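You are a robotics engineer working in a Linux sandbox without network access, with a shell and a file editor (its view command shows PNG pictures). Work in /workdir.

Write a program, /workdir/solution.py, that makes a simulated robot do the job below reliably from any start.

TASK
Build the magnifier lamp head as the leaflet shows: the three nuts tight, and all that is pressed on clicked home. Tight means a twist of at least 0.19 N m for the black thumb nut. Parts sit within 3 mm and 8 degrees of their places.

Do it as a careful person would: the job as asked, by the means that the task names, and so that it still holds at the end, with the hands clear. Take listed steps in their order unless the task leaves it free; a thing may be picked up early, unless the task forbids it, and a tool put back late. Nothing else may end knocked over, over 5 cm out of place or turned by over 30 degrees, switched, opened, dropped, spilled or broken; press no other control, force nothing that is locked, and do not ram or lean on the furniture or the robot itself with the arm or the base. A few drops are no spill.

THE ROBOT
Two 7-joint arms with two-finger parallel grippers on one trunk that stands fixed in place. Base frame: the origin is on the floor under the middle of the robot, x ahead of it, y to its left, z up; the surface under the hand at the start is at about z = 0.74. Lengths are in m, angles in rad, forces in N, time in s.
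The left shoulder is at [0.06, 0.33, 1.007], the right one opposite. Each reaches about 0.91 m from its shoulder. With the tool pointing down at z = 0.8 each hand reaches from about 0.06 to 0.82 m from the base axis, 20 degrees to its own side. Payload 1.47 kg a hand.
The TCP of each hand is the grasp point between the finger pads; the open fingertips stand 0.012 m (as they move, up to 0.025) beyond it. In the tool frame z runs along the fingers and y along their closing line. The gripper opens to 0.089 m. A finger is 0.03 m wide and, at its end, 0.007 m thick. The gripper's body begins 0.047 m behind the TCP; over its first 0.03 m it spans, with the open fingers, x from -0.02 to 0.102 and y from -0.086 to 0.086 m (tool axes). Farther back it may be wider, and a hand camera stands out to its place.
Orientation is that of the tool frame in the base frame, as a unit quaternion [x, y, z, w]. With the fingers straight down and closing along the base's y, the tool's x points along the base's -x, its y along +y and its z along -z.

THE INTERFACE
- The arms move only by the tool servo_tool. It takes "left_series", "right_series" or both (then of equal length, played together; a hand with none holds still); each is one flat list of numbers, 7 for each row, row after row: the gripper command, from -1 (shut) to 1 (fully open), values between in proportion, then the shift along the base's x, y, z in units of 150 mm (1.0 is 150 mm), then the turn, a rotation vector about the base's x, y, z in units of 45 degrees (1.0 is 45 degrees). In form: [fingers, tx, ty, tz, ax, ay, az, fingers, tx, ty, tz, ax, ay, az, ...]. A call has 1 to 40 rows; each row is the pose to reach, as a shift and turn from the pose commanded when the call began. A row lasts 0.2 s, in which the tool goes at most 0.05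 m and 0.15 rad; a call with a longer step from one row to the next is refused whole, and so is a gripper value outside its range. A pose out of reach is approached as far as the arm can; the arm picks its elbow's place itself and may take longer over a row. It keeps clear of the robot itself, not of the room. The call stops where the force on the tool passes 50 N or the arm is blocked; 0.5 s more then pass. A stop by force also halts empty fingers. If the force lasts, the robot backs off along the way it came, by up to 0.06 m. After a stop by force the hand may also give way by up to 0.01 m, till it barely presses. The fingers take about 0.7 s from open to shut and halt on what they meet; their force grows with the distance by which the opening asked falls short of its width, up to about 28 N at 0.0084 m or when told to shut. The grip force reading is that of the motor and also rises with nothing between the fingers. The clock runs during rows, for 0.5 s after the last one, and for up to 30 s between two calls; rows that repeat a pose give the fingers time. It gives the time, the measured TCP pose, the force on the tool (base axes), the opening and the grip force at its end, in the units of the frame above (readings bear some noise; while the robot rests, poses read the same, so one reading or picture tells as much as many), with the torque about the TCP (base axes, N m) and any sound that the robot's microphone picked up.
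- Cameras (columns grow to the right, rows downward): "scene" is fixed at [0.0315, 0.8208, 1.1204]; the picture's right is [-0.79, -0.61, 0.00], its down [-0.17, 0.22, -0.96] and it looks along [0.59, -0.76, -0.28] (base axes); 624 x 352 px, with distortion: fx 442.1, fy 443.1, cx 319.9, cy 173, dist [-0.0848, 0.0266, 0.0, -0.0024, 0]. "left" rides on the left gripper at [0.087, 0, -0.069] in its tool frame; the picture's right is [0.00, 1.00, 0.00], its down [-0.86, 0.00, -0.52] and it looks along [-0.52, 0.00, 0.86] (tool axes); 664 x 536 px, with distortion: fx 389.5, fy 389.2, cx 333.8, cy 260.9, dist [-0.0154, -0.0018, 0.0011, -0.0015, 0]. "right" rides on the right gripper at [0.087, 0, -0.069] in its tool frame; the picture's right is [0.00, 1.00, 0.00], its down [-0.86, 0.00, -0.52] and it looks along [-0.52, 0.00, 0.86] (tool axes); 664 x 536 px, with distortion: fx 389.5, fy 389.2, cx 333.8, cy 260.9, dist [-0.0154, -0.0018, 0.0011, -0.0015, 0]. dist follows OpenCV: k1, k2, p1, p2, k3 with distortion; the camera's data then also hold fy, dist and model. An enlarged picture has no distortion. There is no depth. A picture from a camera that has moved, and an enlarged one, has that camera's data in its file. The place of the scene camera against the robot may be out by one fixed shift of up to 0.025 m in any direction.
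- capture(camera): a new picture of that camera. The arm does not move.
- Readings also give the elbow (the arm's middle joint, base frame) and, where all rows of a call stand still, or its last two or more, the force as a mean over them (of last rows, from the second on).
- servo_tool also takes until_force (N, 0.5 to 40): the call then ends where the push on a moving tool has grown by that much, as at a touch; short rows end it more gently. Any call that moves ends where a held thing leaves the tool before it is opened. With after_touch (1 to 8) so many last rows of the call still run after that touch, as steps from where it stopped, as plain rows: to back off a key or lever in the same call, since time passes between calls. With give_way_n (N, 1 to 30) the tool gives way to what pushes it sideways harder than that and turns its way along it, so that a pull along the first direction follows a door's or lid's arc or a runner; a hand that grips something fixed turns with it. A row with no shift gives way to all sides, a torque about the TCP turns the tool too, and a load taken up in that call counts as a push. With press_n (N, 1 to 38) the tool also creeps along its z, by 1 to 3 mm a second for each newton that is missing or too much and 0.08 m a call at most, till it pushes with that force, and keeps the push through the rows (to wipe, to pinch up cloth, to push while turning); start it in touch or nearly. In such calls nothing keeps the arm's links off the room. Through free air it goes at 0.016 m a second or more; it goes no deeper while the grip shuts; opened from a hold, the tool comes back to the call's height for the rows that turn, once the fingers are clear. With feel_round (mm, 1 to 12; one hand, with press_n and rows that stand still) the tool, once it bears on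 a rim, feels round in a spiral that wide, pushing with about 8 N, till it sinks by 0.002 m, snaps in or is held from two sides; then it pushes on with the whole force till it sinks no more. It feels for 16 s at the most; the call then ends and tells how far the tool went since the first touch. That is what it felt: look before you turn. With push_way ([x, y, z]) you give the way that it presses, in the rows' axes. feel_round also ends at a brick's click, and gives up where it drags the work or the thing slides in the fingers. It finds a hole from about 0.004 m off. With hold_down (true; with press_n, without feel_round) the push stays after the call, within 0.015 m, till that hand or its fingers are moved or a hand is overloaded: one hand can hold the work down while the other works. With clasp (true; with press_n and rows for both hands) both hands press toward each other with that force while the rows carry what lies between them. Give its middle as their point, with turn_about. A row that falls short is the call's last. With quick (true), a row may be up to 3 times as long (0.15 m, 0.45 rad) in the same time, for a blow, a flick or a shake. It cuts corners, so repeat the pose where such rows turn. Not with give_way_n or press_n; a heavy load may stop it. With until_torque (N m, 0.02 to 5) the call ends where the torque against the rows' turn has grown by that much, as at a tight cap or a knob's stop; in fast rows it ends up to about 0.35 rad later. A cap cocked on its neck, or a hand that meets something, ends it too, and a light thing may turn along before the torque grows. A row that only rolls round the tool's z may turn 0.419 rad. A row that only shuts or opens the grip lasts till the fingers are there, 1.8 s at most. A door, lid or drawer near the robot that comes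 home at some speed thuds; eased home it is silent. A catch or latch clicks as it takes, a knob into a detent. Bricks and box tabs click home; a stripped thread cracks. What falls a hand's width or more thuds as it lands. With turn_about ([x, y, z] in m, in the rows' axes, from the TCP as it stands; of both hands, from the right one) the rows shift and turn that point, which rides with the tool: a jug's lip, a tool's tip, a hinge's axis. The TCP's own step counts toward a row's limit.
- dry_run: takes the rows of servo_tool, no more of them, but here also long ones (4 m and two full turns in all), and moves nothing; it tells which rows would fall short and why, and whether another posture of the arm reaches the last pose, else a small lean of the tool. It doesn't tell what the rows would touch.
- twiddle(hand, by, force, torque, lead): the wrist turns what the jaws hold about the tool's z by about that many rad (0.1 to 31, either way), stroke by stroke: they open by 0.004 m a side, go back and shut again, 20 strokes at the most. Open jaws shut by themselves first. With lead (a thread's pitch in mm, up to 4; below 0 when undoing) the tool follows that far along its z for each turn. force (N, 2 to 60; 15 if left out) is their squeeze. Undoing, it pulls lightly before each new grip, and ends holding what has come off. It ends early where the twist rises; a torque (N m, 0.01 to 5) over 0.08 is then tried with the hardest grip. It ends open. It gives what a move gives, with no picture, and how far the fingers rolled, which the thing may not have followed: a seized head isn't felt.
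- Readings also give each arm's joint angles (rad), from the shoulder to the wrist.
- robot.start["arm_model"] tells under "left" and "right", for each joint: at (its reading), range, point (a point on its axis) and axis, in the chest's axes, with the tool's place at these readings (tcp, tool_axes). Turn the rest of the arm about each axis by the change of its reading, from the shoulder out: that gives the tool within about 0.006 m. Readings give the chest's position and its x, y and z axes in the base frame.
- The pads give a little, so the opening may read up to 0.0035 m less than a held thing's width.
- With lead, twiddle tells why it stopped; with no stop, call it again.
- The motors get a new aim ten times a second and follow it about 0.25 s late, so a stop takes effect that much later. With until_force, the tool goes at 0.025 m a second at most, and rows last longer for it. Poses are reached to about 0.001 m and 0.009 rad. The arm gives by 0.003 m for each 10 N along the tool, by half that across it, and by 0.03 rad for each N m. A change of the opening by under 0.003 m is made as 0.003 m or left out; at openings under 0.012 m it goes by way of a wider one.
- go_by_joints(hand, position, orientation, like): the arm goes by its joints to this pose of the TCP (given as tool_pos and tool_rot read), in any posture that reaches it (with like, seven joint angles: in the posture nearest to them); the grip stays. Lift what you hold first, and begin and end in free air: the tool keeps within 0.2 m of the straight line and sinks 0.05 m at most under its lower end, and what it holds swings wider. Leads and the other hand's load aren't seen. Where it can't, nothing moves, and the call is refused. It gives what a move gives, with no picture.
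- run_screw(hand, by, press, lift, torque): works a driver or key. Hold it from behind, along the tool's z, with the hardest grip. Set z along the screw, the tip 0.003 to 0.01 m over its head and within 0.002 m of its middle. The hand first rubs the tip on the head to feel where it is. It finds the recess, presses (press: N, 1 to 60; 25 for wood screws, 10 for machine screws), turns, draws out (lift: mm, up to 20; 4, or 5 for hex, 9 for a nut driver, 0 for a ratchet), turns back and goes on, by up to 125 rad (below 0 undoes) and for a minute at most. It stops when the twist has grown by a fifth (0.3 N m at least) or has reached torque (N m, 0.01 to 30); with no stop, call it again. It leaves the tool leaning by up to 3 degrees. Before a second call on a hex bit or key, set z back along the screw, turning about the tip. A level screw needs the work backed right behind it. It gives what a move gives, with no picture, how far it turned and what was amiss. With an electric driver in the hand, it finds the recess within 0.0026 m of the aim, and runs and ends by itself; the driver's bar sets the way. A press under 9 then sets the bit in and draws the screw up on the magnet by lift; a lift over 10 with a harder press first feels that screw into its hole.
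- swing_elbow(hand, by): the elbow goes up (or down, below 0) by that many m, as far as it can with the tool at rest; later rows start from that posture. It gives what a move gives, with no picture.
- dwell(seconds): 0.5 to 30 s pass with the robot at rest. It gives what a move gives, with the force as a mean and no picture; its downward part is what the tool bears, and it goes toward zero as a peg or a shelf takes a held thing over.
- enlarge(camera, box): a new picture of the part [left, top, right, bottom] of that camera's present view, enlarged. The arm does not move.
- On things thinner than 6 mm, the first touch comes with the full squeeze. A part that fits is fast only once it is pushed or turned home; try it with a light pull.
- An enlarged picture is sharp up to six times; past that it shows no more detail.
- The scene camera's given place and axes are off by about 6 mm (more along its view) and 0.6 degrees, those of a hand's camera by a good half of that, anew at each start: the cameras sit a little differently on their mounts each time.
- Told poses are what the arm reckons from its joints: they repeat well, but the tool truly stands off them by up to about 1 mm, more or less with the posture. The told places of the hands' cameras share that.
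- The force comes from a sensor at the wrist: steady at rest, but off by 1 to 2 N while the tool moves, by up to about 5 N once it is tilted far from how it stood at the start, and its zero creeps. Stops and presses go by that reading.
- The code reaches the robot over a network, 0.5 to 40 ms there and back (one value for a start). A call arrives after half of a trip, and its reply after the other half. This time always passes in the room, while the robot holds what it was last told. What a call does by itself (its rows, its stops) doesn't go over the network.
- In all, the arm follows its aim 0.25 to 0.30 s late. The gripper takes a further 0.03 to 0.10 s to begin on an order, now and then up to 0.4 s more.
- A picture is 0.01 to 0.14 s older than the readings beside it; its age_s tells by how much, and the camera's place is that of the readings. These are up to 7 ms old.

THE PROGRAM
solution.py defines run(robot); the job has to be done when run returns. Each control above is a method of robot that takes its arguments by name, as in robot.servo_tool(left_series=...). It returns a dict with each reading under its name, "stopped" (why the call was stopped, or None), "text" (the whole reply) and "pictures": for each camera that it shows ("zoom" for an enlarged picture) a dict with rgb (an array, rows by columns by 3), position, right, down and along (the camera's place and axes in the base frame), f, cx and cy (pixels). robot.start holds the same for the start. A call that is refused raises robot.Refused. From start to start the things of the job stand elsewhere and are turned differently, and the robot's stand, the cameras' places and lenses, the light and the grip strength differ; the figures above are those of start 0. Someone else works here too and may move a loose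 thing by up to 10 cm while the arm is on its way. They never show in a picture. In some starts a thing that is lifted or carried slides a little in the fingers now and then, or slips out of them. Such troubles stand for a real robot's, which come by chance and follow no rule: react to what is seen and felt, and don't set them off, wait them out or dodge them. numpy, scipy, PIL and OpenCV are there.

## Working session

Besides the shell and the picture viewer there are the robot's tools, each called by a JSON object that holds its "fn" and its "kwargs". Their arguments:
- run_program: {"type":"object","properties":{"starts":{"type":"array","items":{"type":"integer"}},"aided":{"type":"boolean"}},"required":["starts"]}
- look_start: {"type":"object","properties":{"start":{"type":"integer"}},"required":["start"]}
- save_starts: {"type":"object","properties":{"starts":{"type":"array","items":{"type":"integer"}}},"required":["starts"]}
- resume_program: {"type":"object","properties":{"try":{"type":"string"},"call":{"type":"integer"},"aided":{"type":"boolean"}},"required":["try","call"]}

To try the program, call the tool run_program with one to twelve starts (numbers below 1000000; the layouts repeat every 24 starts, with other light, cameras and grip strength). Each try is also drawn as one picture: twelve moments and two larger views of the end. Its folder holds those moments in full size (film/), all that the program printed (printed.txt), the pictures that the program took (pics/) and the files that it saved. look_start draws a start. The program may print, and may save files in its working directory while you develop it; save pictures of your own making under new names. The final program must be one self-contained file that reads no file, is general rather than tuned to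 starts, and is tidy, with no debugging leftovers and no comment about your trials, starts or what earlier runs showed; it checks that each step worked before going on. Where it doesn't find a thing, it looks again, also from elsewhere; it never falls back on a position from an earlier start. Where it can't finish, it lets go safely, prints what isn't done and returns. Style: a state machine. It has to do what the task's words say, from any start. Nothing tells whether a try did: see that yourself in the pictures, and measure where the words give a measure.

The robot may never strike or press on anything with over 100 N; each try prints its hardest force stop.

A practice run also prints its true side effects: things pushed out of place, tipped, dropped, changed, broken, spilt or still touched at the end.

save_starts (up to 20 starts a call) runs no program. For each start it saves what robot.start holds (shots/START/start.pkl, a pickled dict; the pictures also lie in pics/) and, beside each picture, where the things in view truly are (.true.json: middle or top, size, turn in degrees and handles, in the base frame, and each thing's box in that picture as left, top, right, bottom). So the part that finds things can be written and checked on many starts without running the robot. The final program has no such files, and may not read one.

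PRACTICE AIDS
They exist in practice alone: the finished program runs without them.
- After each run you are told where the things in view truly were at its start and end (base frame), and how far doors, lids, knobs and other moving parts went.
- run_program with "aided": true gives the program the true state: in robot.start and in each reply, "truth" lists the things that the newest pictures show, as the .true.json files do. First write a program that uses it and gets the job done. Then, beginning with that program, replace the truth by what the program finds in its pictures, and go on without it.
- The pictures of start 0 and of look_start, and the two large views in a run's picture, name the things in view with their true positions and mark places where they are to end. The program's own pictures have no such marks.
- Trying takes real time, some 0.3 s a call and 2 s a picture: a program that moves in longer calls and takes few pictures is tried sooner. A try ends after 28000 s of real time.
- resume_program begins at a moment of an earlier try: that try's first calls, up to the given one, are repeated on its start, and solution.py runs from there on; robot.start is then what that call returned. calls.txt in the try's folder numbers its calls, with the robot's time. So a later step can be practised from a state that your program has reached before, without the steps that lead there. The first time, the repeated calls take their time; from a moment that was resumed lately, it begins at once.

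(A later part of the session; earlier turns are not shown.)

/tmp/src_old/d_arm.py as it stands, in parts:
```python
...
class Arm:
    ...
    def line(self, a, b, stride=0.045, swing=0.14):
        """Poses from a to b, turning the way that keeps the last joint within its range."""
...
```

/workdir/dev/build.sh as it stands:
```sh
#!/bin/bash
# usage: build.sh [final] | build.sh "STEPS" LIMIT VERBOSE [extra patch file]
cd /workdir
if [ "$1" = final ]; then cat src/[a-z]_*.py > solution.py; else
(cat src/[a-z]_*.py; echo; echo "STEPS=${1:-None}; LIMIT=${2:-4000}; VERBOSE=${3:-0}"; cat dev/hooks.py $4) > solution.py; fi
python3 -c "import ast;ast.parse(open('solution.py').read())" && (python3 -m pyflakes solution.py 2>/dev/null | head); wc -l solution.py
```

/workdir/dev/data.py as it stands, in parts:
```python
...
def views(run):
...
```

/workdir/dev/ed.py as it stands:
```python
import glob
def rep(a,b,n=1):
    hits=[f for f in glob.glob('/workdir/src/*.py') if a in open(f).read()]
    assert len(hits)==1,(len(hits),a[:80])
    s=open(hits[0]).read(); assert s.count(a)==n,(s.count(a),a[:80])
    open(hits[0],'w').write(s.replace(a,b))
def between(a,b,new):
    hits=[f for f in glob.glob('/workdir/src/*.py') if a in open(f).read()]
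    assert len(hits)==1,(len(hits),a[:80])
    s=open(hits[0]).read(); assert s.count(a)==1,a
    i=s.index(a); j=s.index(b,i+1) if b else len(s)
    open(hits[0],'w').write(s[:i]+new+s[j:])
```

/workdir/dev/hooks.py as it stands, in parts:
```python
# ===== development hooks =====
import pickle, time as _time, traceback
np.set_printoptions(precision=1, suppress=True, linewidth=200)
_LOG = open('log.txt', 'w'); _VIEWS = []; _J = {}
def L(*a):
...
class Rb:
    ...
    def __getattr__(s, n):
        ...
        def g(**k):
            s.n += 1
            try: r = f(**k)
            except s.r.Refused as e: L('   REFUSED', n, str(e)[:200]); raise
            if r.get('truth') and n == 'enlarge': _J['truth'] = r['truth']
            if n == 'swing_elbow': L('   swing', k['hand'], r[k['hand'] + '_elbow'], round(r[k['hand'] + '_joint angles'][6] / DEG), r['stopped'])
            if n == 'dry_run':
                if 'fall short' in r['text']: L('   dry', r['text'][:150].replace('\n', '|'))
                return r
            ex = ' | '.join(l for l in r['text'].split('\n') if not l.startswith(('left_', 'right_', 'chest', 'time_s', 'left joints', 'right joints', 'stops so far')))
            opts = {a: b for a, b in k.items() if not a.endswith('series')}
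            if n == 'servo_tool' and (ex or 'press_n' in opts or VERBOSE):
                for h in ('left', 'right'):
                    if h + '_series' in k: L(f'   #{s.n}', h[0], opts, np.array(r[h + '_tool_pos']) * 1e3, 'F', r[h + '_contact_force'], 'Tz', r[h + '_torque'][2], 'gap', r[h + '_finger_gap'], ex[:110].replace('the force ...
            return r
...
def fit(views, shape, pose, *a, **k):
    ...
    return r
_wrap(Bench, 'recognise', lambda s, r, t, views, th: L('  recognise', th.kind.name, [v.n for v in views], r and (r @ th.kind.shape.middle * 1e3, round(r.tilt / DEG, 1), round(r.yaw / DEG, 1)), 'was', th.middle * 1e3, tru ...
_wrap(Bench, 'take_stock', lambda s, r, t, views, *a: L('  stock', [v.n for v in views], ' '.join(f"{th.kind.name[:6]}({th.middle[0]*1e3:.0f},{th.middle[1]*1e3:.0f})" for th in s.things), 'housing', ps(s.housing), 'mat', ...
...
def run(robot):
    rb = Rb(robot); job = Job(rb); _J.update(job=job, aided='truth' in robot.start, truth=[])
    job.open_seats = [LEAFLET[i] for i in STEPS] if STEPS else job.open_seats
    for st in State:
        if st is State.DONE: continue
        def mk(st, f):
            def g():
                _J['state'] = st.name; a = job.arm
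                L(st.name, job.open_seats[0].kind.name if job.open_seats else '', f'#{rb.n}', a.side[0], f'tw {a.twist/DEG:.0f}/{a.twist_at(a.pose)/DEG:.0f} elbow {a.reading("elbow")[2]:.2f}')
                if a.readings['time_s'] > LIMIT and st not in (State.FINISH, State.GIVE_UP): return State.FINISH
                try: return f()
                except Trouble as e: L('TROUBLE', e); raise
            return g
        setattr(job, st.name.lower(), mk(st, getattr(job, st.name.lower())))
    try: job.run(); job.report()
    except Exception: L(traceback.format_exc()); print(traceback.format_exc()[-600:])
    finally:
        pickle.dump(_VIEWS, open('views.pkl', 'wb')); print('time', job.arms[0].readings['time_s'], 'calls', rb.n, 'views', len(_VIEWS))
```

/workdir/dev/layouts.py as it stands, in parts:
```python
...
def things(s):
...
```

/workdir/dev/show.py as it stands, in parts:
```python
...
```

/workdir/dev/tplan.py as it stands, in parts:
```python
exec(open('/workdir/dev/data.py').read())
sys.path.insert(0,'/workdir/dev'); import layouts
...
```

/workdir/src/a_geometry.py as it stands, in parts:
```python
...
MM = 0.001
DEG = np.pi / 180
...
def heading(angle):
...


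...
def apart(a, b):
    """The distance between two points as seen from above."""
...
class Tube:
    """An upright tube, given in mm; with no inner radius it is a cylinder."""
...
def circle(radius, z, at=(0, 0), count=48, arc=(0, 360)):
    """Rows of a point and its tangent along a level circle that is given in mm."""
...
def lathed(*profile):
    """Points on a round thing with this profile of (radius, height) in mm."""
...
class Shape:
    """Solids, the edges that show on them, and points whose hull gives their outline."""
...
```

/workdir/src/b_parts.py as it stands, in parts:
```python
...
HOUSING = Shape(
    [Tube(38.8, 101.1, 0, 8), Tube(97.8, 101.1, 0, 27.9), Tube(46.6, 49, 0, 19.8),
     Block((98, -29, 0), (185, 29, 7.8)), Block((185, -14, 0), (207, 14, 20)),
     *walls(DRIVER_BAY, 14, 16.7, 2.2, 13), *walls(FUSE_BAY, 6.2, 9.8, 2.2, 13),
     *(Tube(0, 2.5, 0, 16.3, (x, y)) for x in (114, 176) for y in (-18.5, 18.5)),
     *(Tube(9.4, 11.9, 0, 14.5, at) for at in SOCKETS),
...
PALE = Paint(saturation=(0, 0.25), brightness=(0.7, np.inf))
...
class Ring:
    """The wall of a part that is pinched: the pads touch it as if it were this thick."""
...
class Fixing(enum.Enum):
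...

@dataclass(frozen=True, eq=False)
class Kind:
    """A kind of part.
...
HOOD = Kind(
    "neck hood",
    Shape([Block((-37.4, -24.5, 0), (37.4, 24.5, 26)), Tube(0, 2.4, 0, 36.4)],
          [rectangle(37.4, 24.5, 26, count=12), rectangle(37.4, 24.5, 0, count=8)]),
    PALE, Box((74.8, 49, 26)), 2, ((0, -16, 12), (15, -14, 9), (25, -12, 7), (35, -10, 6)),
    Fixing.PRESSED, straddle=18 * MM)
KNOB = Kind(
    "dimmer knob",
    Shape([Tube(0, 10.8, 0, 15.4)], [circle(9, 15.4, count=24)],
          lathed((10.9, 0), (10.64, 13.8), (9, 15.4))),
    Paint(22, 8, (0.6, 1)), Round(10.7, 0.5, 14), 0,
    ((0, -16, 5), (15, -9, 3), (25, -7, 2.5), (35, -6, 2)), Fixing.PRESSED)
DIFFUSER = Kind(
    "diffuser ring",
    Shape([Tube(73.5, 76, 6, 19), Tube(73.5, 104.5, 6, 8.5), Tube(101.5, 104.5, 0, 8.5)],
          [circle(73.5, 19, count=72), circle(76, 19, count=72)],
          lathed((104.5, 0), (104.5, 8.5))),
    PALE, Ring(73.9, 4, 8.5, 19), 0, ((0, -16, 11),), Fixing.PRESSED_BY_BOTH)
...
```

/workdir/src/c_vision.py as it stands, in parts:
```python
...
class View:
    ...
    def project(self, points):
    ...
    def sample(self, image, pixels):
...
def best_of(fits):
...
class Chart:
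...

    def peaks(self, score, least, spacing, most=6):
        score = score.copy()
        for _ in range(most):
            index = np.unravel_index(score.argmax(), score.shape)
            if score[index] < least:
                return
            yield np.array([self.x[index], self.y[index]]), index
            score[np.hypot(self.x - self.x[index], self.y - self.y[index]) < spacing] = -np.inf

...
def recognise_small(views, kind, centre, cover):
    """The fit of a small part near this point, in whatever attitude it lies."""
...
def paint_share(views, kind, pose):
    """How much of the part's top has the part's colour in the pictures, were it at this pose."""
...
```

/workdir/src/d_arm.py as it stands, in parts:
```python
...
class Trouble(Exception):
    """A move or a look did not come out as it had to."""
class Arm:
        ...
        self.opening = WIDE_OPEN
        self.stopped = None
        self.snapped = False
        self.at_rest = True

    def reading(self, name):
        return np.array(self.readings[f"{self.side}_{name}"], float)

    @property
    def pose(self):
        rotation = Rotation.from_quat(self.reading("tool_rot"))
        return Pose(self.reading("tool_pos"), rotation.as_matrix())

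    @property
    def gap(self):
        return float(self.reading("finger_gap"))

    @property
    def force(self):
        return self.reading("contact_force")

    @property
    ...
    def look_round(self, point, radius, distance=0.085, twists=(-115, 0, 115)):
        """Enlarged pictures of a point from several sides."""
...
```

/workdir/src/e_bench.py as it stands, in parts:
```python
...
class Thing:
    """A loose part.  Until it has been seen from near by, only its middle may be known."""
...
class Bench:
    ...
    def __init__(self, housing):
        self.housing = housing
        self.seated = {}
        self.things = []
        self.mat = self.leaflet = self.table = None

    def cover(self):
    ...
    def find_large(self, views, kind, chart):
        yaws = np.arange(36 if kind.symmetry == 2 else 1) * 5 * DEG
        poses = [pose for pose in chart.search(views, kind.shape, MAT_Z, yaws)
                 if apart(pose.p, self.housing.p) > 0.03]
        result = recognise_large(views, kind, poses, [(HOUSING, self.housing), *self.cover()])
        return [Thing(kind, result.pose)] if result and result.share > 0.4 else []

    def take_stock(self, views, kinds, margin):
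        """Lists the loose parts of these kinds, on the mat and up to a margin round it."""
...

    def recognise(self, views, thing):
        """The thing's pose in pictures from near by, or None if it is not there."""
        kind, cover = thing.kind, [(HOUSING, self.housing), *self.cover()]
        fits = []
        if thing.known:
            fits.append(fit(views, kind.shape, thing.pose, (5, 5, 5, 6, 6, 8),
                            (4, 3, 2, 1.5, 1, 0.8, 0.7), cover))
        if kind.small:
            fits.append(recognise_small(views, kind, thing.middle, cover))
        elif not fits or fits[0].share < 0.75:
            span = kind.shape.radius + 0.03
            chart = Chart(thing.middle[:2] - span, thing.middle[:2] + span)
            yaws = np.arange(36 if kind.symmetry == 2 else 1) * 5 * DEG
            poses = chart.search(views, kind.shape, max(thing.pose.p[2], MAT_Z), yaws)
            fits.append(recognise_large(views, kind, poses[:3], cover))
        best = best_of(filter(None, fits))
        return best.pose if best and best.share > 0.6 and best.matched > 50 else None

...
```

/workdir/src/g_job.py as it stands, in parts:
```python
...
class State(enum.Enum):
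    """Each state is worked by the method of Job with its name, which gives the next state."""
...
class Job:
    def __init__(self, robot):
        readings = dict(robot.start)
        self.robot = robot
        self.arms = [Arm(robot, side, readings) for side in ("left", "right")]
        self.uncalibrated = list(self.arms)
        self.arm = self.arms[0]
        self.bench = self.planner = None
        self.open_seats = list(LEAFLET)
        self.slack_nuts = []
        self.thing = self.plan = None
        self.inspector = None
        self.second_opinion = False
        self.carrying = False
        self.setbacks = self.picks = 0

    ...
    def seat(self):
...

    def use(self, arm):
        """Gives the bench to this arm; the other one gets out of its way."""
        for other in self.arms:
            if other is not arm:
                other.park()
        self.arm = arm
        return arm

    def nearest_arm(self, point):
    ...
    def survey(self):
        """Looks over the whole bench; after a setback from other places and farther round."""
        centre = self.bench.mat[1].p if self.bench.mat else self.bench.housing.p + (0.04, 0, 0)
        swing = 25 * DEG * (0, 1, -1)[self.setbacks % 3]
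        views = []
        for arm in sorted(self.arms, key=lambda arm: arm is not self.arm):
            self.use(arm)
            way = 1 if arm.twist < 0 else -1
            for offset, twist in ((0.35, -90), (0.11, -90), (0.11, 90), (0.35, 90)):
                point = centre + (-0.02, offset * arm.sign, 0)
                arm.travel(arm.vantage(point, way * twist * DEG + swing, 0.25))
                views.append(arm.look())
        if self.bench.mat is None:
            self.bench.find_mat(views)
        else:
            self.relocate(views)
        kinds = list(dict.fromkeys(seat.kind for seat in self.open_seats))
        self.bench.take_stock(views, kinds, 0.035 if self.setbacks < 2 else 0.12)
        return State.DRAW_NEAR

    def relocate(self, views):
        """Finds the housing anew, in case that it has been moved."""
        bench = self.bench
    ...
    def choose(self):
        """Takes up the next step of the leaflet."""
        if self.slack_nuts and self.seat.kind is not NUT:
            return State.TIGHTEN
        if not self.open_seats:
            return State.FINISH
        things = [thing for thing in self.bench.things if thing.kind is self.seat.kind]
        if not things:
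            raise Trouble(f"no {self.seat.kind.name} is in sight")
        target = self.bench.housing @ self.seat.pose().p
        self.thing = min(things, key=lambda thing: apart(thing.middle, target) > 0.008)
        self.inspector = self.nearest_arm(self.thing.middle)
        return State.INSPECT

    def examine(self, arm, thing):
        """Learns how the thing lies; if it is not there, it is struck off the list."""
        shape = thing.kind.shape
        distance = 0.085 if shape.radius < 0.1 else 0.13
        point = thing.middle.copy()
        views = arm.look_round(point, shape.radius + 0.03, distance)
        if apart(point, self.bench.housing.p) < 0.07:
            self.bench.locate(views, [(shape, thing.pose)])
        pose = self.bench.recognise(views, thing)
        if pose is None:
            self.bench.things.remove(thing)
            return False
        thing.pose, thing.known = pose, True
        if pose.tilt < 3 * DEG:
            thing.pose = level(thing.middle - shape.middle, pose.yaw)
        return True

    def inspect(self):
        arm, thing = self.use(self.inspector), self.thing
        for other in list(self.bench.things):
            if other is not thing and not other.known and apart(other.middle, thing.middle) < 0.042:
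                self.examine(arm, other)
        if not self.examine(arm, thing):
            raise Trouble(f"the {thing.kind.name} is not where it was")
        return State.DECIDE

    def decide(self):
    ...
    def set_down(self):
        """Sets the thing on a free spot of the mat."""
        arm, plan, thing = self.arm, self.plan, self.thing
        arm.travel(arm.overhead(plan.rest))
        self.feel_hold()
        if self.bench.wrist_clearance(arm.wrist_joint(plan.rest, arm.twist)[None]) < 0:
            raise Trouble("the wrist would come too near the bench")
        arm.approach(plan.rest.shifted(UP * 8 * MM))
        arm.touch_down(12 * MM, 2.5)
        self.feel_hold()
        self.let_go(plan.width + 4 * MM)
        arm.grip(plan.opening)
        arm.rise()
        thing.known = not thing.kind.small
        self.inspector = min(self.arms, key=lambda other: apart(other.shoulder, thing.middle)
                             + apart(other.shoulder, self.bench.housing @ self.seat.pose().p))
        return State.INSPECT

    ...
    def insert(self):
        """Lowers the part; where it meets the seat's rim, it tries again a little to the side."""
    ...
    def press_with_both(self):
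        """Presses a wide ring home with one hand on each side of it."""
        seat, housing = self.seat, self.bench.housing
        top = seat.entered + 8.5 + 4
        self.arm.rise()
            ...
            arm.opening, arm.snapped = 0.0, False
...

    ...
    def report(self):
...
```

View /tmp/a.png

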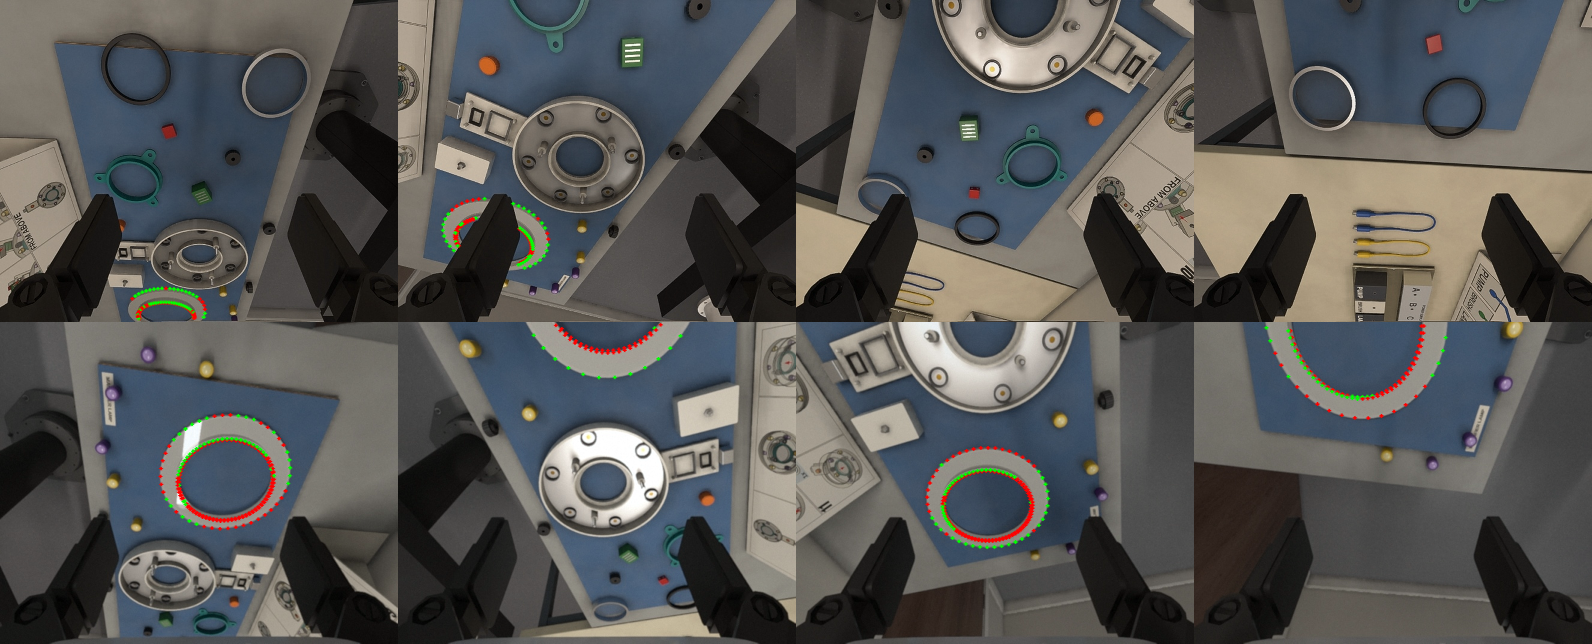

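```bash
cd /workdir; cat > /tmp/e.py <<'E'
exec(open('/workdir/dev/ed.py').read())
rep('''    def peaks(self, score, least, spacing, most=6):
        score = score.copy()
''','''    def peaks(self, score, least, spacing, most=6):
        score = np.where(score >= cv2.dilate(score, np.ones((7, 7))), score, -np.inf)
''')
rep('''    def recognise(self, views, thing):
        """The thing's pose in pictures from near by, or None if it is not there."""
        kind, cover = thing.kind, [(HOUSING, self.housing), *self.cover()]
        fits = []
        if thing.known:
            fits.append(fit(views, kind.shape, thing.pose, (5, 5, 5, 6, 6, 8),
                            (4, 3, 2, 1.5, 1, 0.8, 0.7), cover))
        if kind.small:
            fits.append(recognise_small(views, kind, thing.middle, cover))
        elif not fits or fits[0].share < 0.75:
''','''    def in_seat(self, views, seat):
        """Fits of the seat's part, at the heights at which it may sit or hang in the seat."""
        kind, cover = seat.kind, [(HOUSING, self.housing), *self.cover()]
        heights = np.arange(seat.home, seat.mouth + 2, 3)
        fits = [fit(views, kind.shape, self.housing @ seat.pose(height), (2, 2, 3, 4, 4, 3),
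                    (3, 2, 1.5, 1, 0.8, 0.7), cover) for height in heights]
        return [result for result in fits if paint_share(views, kind, result.pose) > 0.5]

    def recognise(self, views, thing, seat=None):
        """The thing's pose in pictures from near by, or None if it is not there."""
        kind, cover = thing.kind, [(HOUSING, self.housing), *self.cover()]
        fits = self.in_seat(views, seat) if seat else []
        if thing.known and not seat:
            fits.append(fit(views, kind.shape, thing.pose, (5, 5, 5, 6, 6, 8),
                            (4, 3, 2, 1.5, 1, 0.8, 0.7), cover))
        if kind.small:
            fits.append(recognise_small(views, kind, thing.middle, cover))
        elif not fits or best_of(fits).share < 0.75:
''')
rep('''        return [Thing(kind, result.pose)] if result and result.share > 0.4 else []''',
'''        return [Thing(kind, result.pose)] if result and result.share > 0.3 else []''')
rep('''        pose = self.bench.recognise(views, thing)
        if pose is None:
            self.bench.things.remove(thing)
            return False
''','''        at_seat = thing.kind is self.seat.kind and apart(point, self.target) < 0.012
        pose = self.bench.recognise(views, thing, self.seat if at_seat else None)
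        if pose is None:
            self.bench.things.remove(thing)
            self.bench.phantoms.append(thing)
            return False
''')
rep('''    def use(self, arm):
''','''    @property
    def target(self):
        return self.bench.housing @ self.seat.pose().p

    def use(self, arm):
''')
rep('''        target = self.bench.housing @ self.seat.pose().p
        self.thing = min(things, key=lambda thing: apart(thing.middle, target) > 0.008)
''','''        self.thing = min(things, key=lambda thing: (apart(thing.middle, self.target) > 0.012,
                                                    self.bench.doubts(thing)))
''')
rep("apart(other.shoulder, self.bench.housing @ self.seat.pose().p))","apart(other.shoulder, self.target))")
rep('''        self.things = []
        self.mat = self.leaflet''','''        self.things = []
        self.phantoms = []
        self.mat = self.leaflet''')
rep('''    def in_seat(self, views, seat):''','''    def doubts(self, thing):
        """How often such a thing has been looked for there in vain."""
        return sum(other.kind is thing.kind and apart(other.middle, thing.middle) < 0.012
                   for other in self.phantoms)

    def in_seat(self, views, seat):''')
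rep('''        if not self.examine(arm, thing):
            raise Trouble(f"the {thing.kind.name} is not where it was")
        return State.DECIDE
''','''        if self.examine(arm, thing):
            return State.DECIDE
        if thing is self.hunch:
            return State.CHOOSE
        raise Trouble(f"the {thing.kind.name} is not where it was")
''')
rep('''        self.bench.take_stock(views, kinds, 0.035 if self.setbacks < 2 else 0.12)
''','''        self.bench.take_stock(views, kinds, 0.035 if self.setbacks < 2 else 0.12)
        if self.picks:
            self.hunch = Thing(self.seat.kind, self.bench.housing @ self.seat.pose())
            self.bench.things.insert(0, self.hunch)
''')
rep("self.thing = self.plan = None","self.thing = self.plan = self.hunch = None")
E
python3 /tmp/e.py; sed -i 's/lambda s, r, t, views, th: L(/lambda s, r, t, views, th, *a: L(/' dev/hooks.py
cat > /tmp/patch.py <<'E'
def _choose(self):
    for k in (DIFFUSER, HOOD, KNOB):
        th = next(t for t in self.bench.things if t.kind is k)
        arm = self.use(self.nearest_arm(th.middle)); self.examine(arm, th)
        if k is DIFFUSER:
            for a in (0, 120, 240):
                p = th.middle + 0.088 * heading(a * DEG)
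                arm.look_round(p, 0.03, 0.06, (-110, 0, 110))
    return State.FINISH
Job.choose = _choose
E
dev/build.sh None 900 0 /tmp/patch.py
```

```text
2255 solution.py
```

{"fn": "run_program", "kwargs": {"starts": [2], "aided": true}}

```text
start 2: the program ran to its end; ended at 186 s after 151 calls; force stops 0; side effects: none; picture: runs/017_start2/film.png
truly, at the start (base frame, m): cushion ring middle [0.746, -0.273, 0.754], turned -90.0 degrees; magnifier lens middle [0.601, -0.279, 0.757], turned 58.0 degrees; clamp ring middle [0.741, -0.133, 0.756], turned -90.0 degrees; black thumb nut middle [0.471, -0.248, 0.752], turned -90.0 degrees; black thumb nut middle [0.531, -0.143, 0.757], turned -90.0 degrees; black thumb nut middle [0.502, -0.185, 0.757], turned -54.0 degrees; yellow bulb unit middle [0.567, 0.191, 0.759], turned -72.0 degrees; yellow bulb unit middle [0.495, 0.474, 0.749], turned 31.0 degrees; yellow bulb unit middle [0.468, 0.436, 0.749], turned 89.0 degrees; purple bulb unit middle [0.466, 0.089, 0.749], turned 167.0 degrees; purple bulb unit middle [0.537, 0.467, 0.749], turned 92.0 degrees; purple bulb unit middle [0.521, 0.388, 0.759], turned 19.0 degrees; lamp driver middle [0.828, -0.268, 0.756], turned 121.0 degrees; red plug-in fuse middle [0.498, -0.301, 0.755], turned 154.0 degrees; neck hood middle [0.769, 0.137, 0.768], turned -90.0 degrees; dimmer knob middle [0.769, -0.021, 0.758], turned -90.0 degrees
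truly, at the end (base frame, m): cushion ring middle [0.746, -0.273, 0.754], turned -90.0 degrees; clamp ring middle [0.741, -0.133, 0.756], turned -90.0 degrees; black thumb nut middle [0.531, -0.143, 0.757], turned -90.0 degrees; black thumb nut middle [0.502, -0.185, 0.757], turned -54.0 degrees; yellow bulb unit middle [0.567, 0.191, 0.759], turned -72.0 degrees; yellow bulb unit middle [0.495, 0.474, 0.749], turned 31.0 degrees; yellow bulb unit middle [0.468, 0.436, 0.749], turned 89.0 degrees; purple bulb unit middle [0.466, 0.089, 0.749], turned 167.0 degrees; purple bulb unit middle [0.537, 0.467, 0.749], turned 92.0 degrees; purple bulb unit middle [0.521, 0.388, 0.759], turned 19.0 degrees; lamp driver middle [0.828, -0.268, 0.756], turned 121.0 degrees; neck hood middle [0.769, 0.137, 0.768], turned -90.0 degrees; dimmer knob middle [0.769, -0.021, 0.758], turned -90.0 degrees; diffuser ring middle [0.725, 0.41, 0.759], turned 174.0 degrees; blue plug middle [0.58, -0.539, 0.746], turned 90.0 degrees; blue plug middle [0.58, -0.581, 0.746], turned 90.0 degrees
Not done: cushion ring not fitted, magnifier lens not fitted, clamp ring not fitted, thumb nut not fitted, thumb nut not fitted, thumb nut not fitted, yellow bulb unit not fitted, yellow bulb unit not fitted, yellow bulb unit not fitted, purple bulb unit not fitted, purple bulb unit not fitted, purple bulb unit not fitted, fuse not fitted, lamp driver not fitted, neck hood not fitted, dimmer knob not fitted, diffuser ring not fitted
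time 186.1 calls 151 views 44
```

```bash
cd /workdir; grep -v dry runs/017_start2/log.txt | cut -c1-420; python3 dev/show.py 017 0.6 4 26 27r 29r 30r 33r 35r 38 39r 40 41 42r 43
```

```text
    0.0 EXPLORE cushion ring #0 l tw -150/-153 elbow 1.30
    3.4    swing right [-0.1011, -0.335, 1.2569] -88 None
   10.9 CALIBRATE cushion ring #8 l tw -127/-120 elbow 1.23
   24.7    swing left [0.206, 0.1948, 1.2281] 39 None
   28.4    swing left [0.2301, 0.2181, 1.2242] 85 None
   38.3    swing left [-0.0999, 0.3298, 1.258] 111 None
   62.3 SURVEY cushion ring #58 r tw -119/-130 elbow 1.16
   84.4    swing right [-0.1009, -0.335, 1.2581] -82 None
  103.3   stock [18, 19, 20, 21, 22, 23, 24, 25] cushio(748,-272) magnif(603,-278) clamp (733,-132) neck h(770,138) diffus(725,411) thumb (502,-185) thumb (474,-246) thumb (532,-144) thumb (454,-312) yellow(471,435) yellow(499,469) yellow(568,195) purple(522,388) purple(468,88) purple(538,466) fuse(499,-302) lamp d(829,-269) dimmer(771,-20) housing [607.4  57.8 750. ] tilt 0.0 az 0 yaw 0.1 mat [652.   57.6 750. ] [16
  103.3 DRAW_NEAR cushion ring #86 l tw -88/-91 elbow 1.27
  103.3 CHOOSE cushion ring #86 l tw -88/-91 elbow 1.27
  127.5   fit recognise [26, 27, 28] 300/553 moved [-0.1  0.  -0.1] [-0.3 -0.3 -0.5] at [725.2 411.  759.3]
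  127.5   recognise diffuser ring [26, 27, 28] None was [725.4 410.9 759.5] TRUE none 0.2s
  170.6   fit recognise [38, 39, 40] 176/176 moved [-0.4 -0.3 -0.1] [-0.3  0.4  0. ] at [769.4 137.6 768.1]
  170.6   recognise neck hood [38, 39, 40] (array([769.4, 137.6, 768.1]), 0.4, np.float64(0.1)) was [769.9 137.9 768.2] TRUE [769. 137. 768.] T0 y-90.0 0.0s
  180.9   recognise dimmer knob [41, 42, 43] (array([769.8, -20.5, 757.9]), 0.1, np.float64(-9.1)) was [770.6 -19.7 755. ] TRUE [769. -21. 758.] T0 y-90.0 0.4s
  180.9 FINISH cushion ring #149 l tw -105/-115 elbow 1.10
```

View /tmp/a.png

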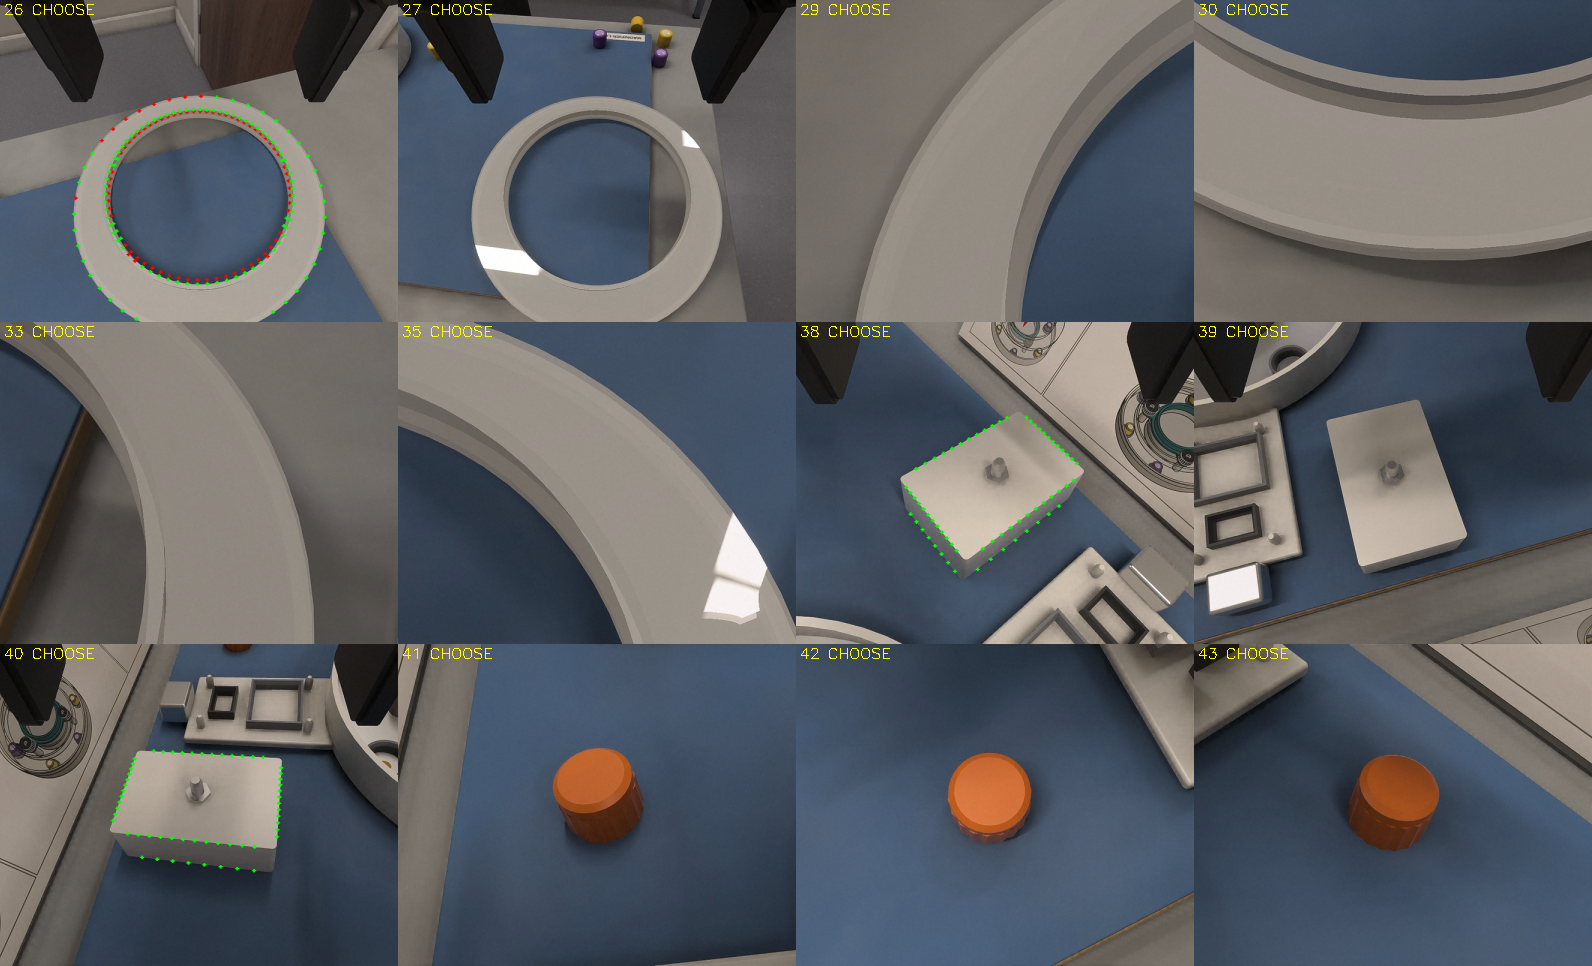

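```bash
cd /workdir; cat > /tmp/t.py <<'E'
exec(open('/workdir/dev/data.py').read())
V=views('017'); vs=[V[i] for i in range(26,38)]
def resp(c,rs,zs,vs,n=120):
    M=np.zeros((len(zs),len(rs))); N=M.copy()
    a=np.arange(n)*2*np.pi/n
    for v in vs:
        g=cv2.GaussianBlur(v.rgb.astype(np.float32).mean(2),(0,0),0.8)
        gx,gy=cv2.Sobel(g,cv2.CV_32F,1,0),cv2.Sobel(g,cv2.CV_32F,0,1); m=np.minimum(np.hypot(gx,gy),25)
        for i,z in enumerate(zs):
            P=np.stack([c[0]+rs[:,None]*MM*np.cos(a),c[1]+rs[:,None]*MM*np.sin(a),np.full((len(rs),n),c[2]+z*MM)],-1)
            u=v.project(P); ok=v.sample(v.unobstructed,u)
            M[i]+=(v.sample(m,u)*ok).sum(1); N[i]+=ok.sum(1)
    return M/N
c=np.array([0.7252,0.4106,0.75])
best=max((resp(c+[dx*MM,dy*MM,0],np.arange(70,78,0.25),np.arange(0,20,1.0),vs[3:],60).max(),dx,dy) for dx in (-0.6,0,0.6) for dy in (-0.6,0,0.6)); print(best); c+=[best[1]*MM,best[2]*MM,0]
rs=np.arange(66,112,0.125); zs=np.arange(-4,26,0.125)
M=resp(c,rs,zs,vs)
im=cv2.applyColorMap((M/M.max()*255).astype(np.uint8)[::-1],cv2.COLORMAP_JET); im=cv2.resize(im,None,fx=3,fy=3)
for r in range(70,111,5): cv2.putText(im,str(r),(int((r-66)*24)-10,715),0,0.5,(255,255,255)); cv2.line(im,(int((r-66)*24),690),(int((r-66)*24),700),(255,255,255))
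for z in range(0,26,5): cv2.putText(im,str(z)+'-',(0,int((26-z)*24)+4),0,0.5,(255,255,255))
cv2.imwrite('/tmp/a.png',im)
D=cv2.dilate(M,np.ones((9,9))); 
for i,j in sorted(zip(*np.nonzero(M==D)),key=lambda t:-M[t])[:12]: print(rs[j],zs[i],round(M[i,j],1))
E
python3 /tmp/t.py
```

```text
(np.float64(16.685108729771205), 0, 0)
75.75 6.875 22.3
104.875 7.75 22.2
75.625 20.0 21.8
76.125 5.875 21.6
76.125 18.75 21.4
104.0 9.375 21.2
78.75 9.375 19.2
78.625 1.5 16.4
78.0 15.375 15.7
76.5 12.375 15.3
75.25 13.375 15.0
100.375 13.5 14.9
```

View /tmp/a.png

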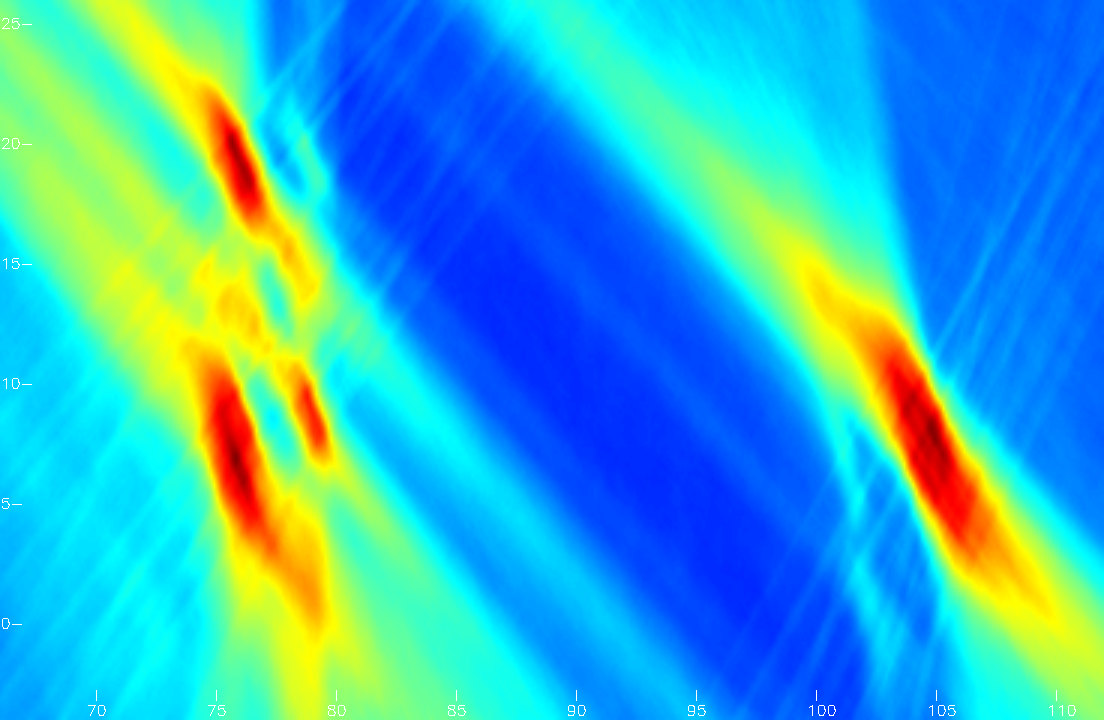

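```bash
cd /workdir; cat > /tmp/e.py <<'E'
exec(open('/workdir/dev/ed.py').read())
between('''    Shape([Tube(73.5, 76, 6, 19)''','''@dataclass(frozen=True, eq=False)
class Seat''','''    Shape([Tube(76, 79, 6, 19), Tube(76, 105, 6, 9), Tube(102, 105, 0, 9)],
          [circle(76, 19, count=72), circle(76, 6, count=72)],
          lathed((105, 0), (105, 7.8), (104, 9))),
    PALE, Ring(76.8, 4.2, 9, 19), 0, ((0, -16, 11.5),), Fixing.PRESSED_BY_BOTH)


''')
rep("top = seat.entered + 8.5 + 4","top = seat.entered + 9 + 4")
E
python3 /tmp/e.py
python3 - <<'E'
s=open('/workdir/dev/hooks.py').read()
s=s.replace("if a.readings['time_s'] > LIMIT and","if (a.readings['time_s'] > LIMIT or job.setbacks > MAXSET) and")
s=s.replace("import pickle, time as _time, traceback","import pickle, time as _time, traceback\nMAXSET = 1")
s=s.replace("""            if n == 'dry_run':
                if 'fall short' in r['text']: L('   dry', r['text'][:150].replace('\\n', '|'))""","""            if n == 'dry_run':
                if 'fall short' in r['text']: L('   dry', r['text'][:110].replace('\\n', '|').replace(' hand would fall short:',''))""")
s=s.replace("job.run(); job.report()","job.run(); print('open', len(job.open_seats), 'slack', len(job.slack_nuts))")
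open('/workdir/dev/hooks.py','w').write(s)
E
dev/build.sh None 2500 0
```

```text
2246 solution.py
```

{"fn": "run_program", "kwargs": {"starts": [0], "aided": true}}

```text
start 0: the program ran to its end; ended at 877 s after 783 calls; force stops 0; side effects: none; picture: runs/018_start0/film.png
truly, at the start (base frame, m): cushion ring middle [0.712, -0.314, 0.754], turned -44.0 degrees; magnifier lens middle [0.526, -0.309, 0.757], turned 35.0 degrees; clamp ring middle [0.741, -0.133, 0.756], turned -90.0 degrees; black thumb nut middle [0.473, 0.191, 0.752], turned 92.0 degrees; black thumb nut middle [0.467, -0.019, 0.747], turned 45.0 degrees; black thumb nut middle [0.567, -0.191, 0.757], turned -98.0 degrees; yellow bulb unit middle [0.539, 0.197, 0.759], turned -90.0 degrees; yellow bulb unit middle [0.626, 0.469, 0.749], turned -40.0 degrees; yellow bulb unit middle [0.502, 0.287, 0.759], turned 111.0 degrees; purple bulb unit middle [0.489, 0.345, 0.759], turned -44.0 degrees; purple bulb unit middle [0.509, 0.425, 0.759], turned 92.0 degrees; purple bulb unit middle [0.552, 0.475, 0.749], turned -154.0 degrees; lamp driver middle [0.612, -0.116, 0.76], turned 119.0 degrees; red plug-in fuse middle [0.669, -0.23, 0.755], turned -161.0 degrees; neck hood middle [0.769, 0.137, 0.768], turned -90.0 degrees; dimmer knob middle [0.769, -0.021, 0.758], turned -90.0 degrees
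truly, at the end (base frame, m): magnifier lens middle [0.606, 0.057, 0.774], turned 68.0 degrees; clamp ring middle [0.616, 0.057, 0.788], turned -90.0 degrees; black thumb nut middle [0.473, 0.191, 0.752], turned 92.0 degrees; black thumb nut middle [0.512, -0.089, 0.757], turned 15.0 degrees; black thumb nut middle [0.567, -0.191, 0.757], turned -98.0 degrees; yellow bulb unit middle [0.539, 0.197, 0.759], turned -90.0 degrees; yellow bulb unit middle [0.626, 0.469, 0.749], turned -40.0 degrees; yellow bulb unit middle [0.502, 0.287, 0.759], turned 111.0 degrees; purple bulb unit middle [0.489, 0.345, 0.759], turned -44.0 degrees; purple bulb unit middle [0.509, 0.425, 0.759], turned 92.0 degrees; purple bulb unit middle [0.552, 0.475, 0.749], turned -154.0 degrees; lamp driver middle [0.612, -0.116, 0.76], turned 119.0 degrees; red plug-in fuse middle [0.669, -0.23, 0.755], turned -160.0 degrees; neck hood middle [0.769, 0.137, 0.768], turned -90.0 degrees; dimmer knob middle [0.769, -0.021, 0.758], turned -90.0 degrees; diffuser ring middle [0.68, 0.312, 0.759], turned 176.0 degrees
PICK: the right hand did not get where it was sent
open 14 slack 0
time 876.8 calls 783 views 121
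```

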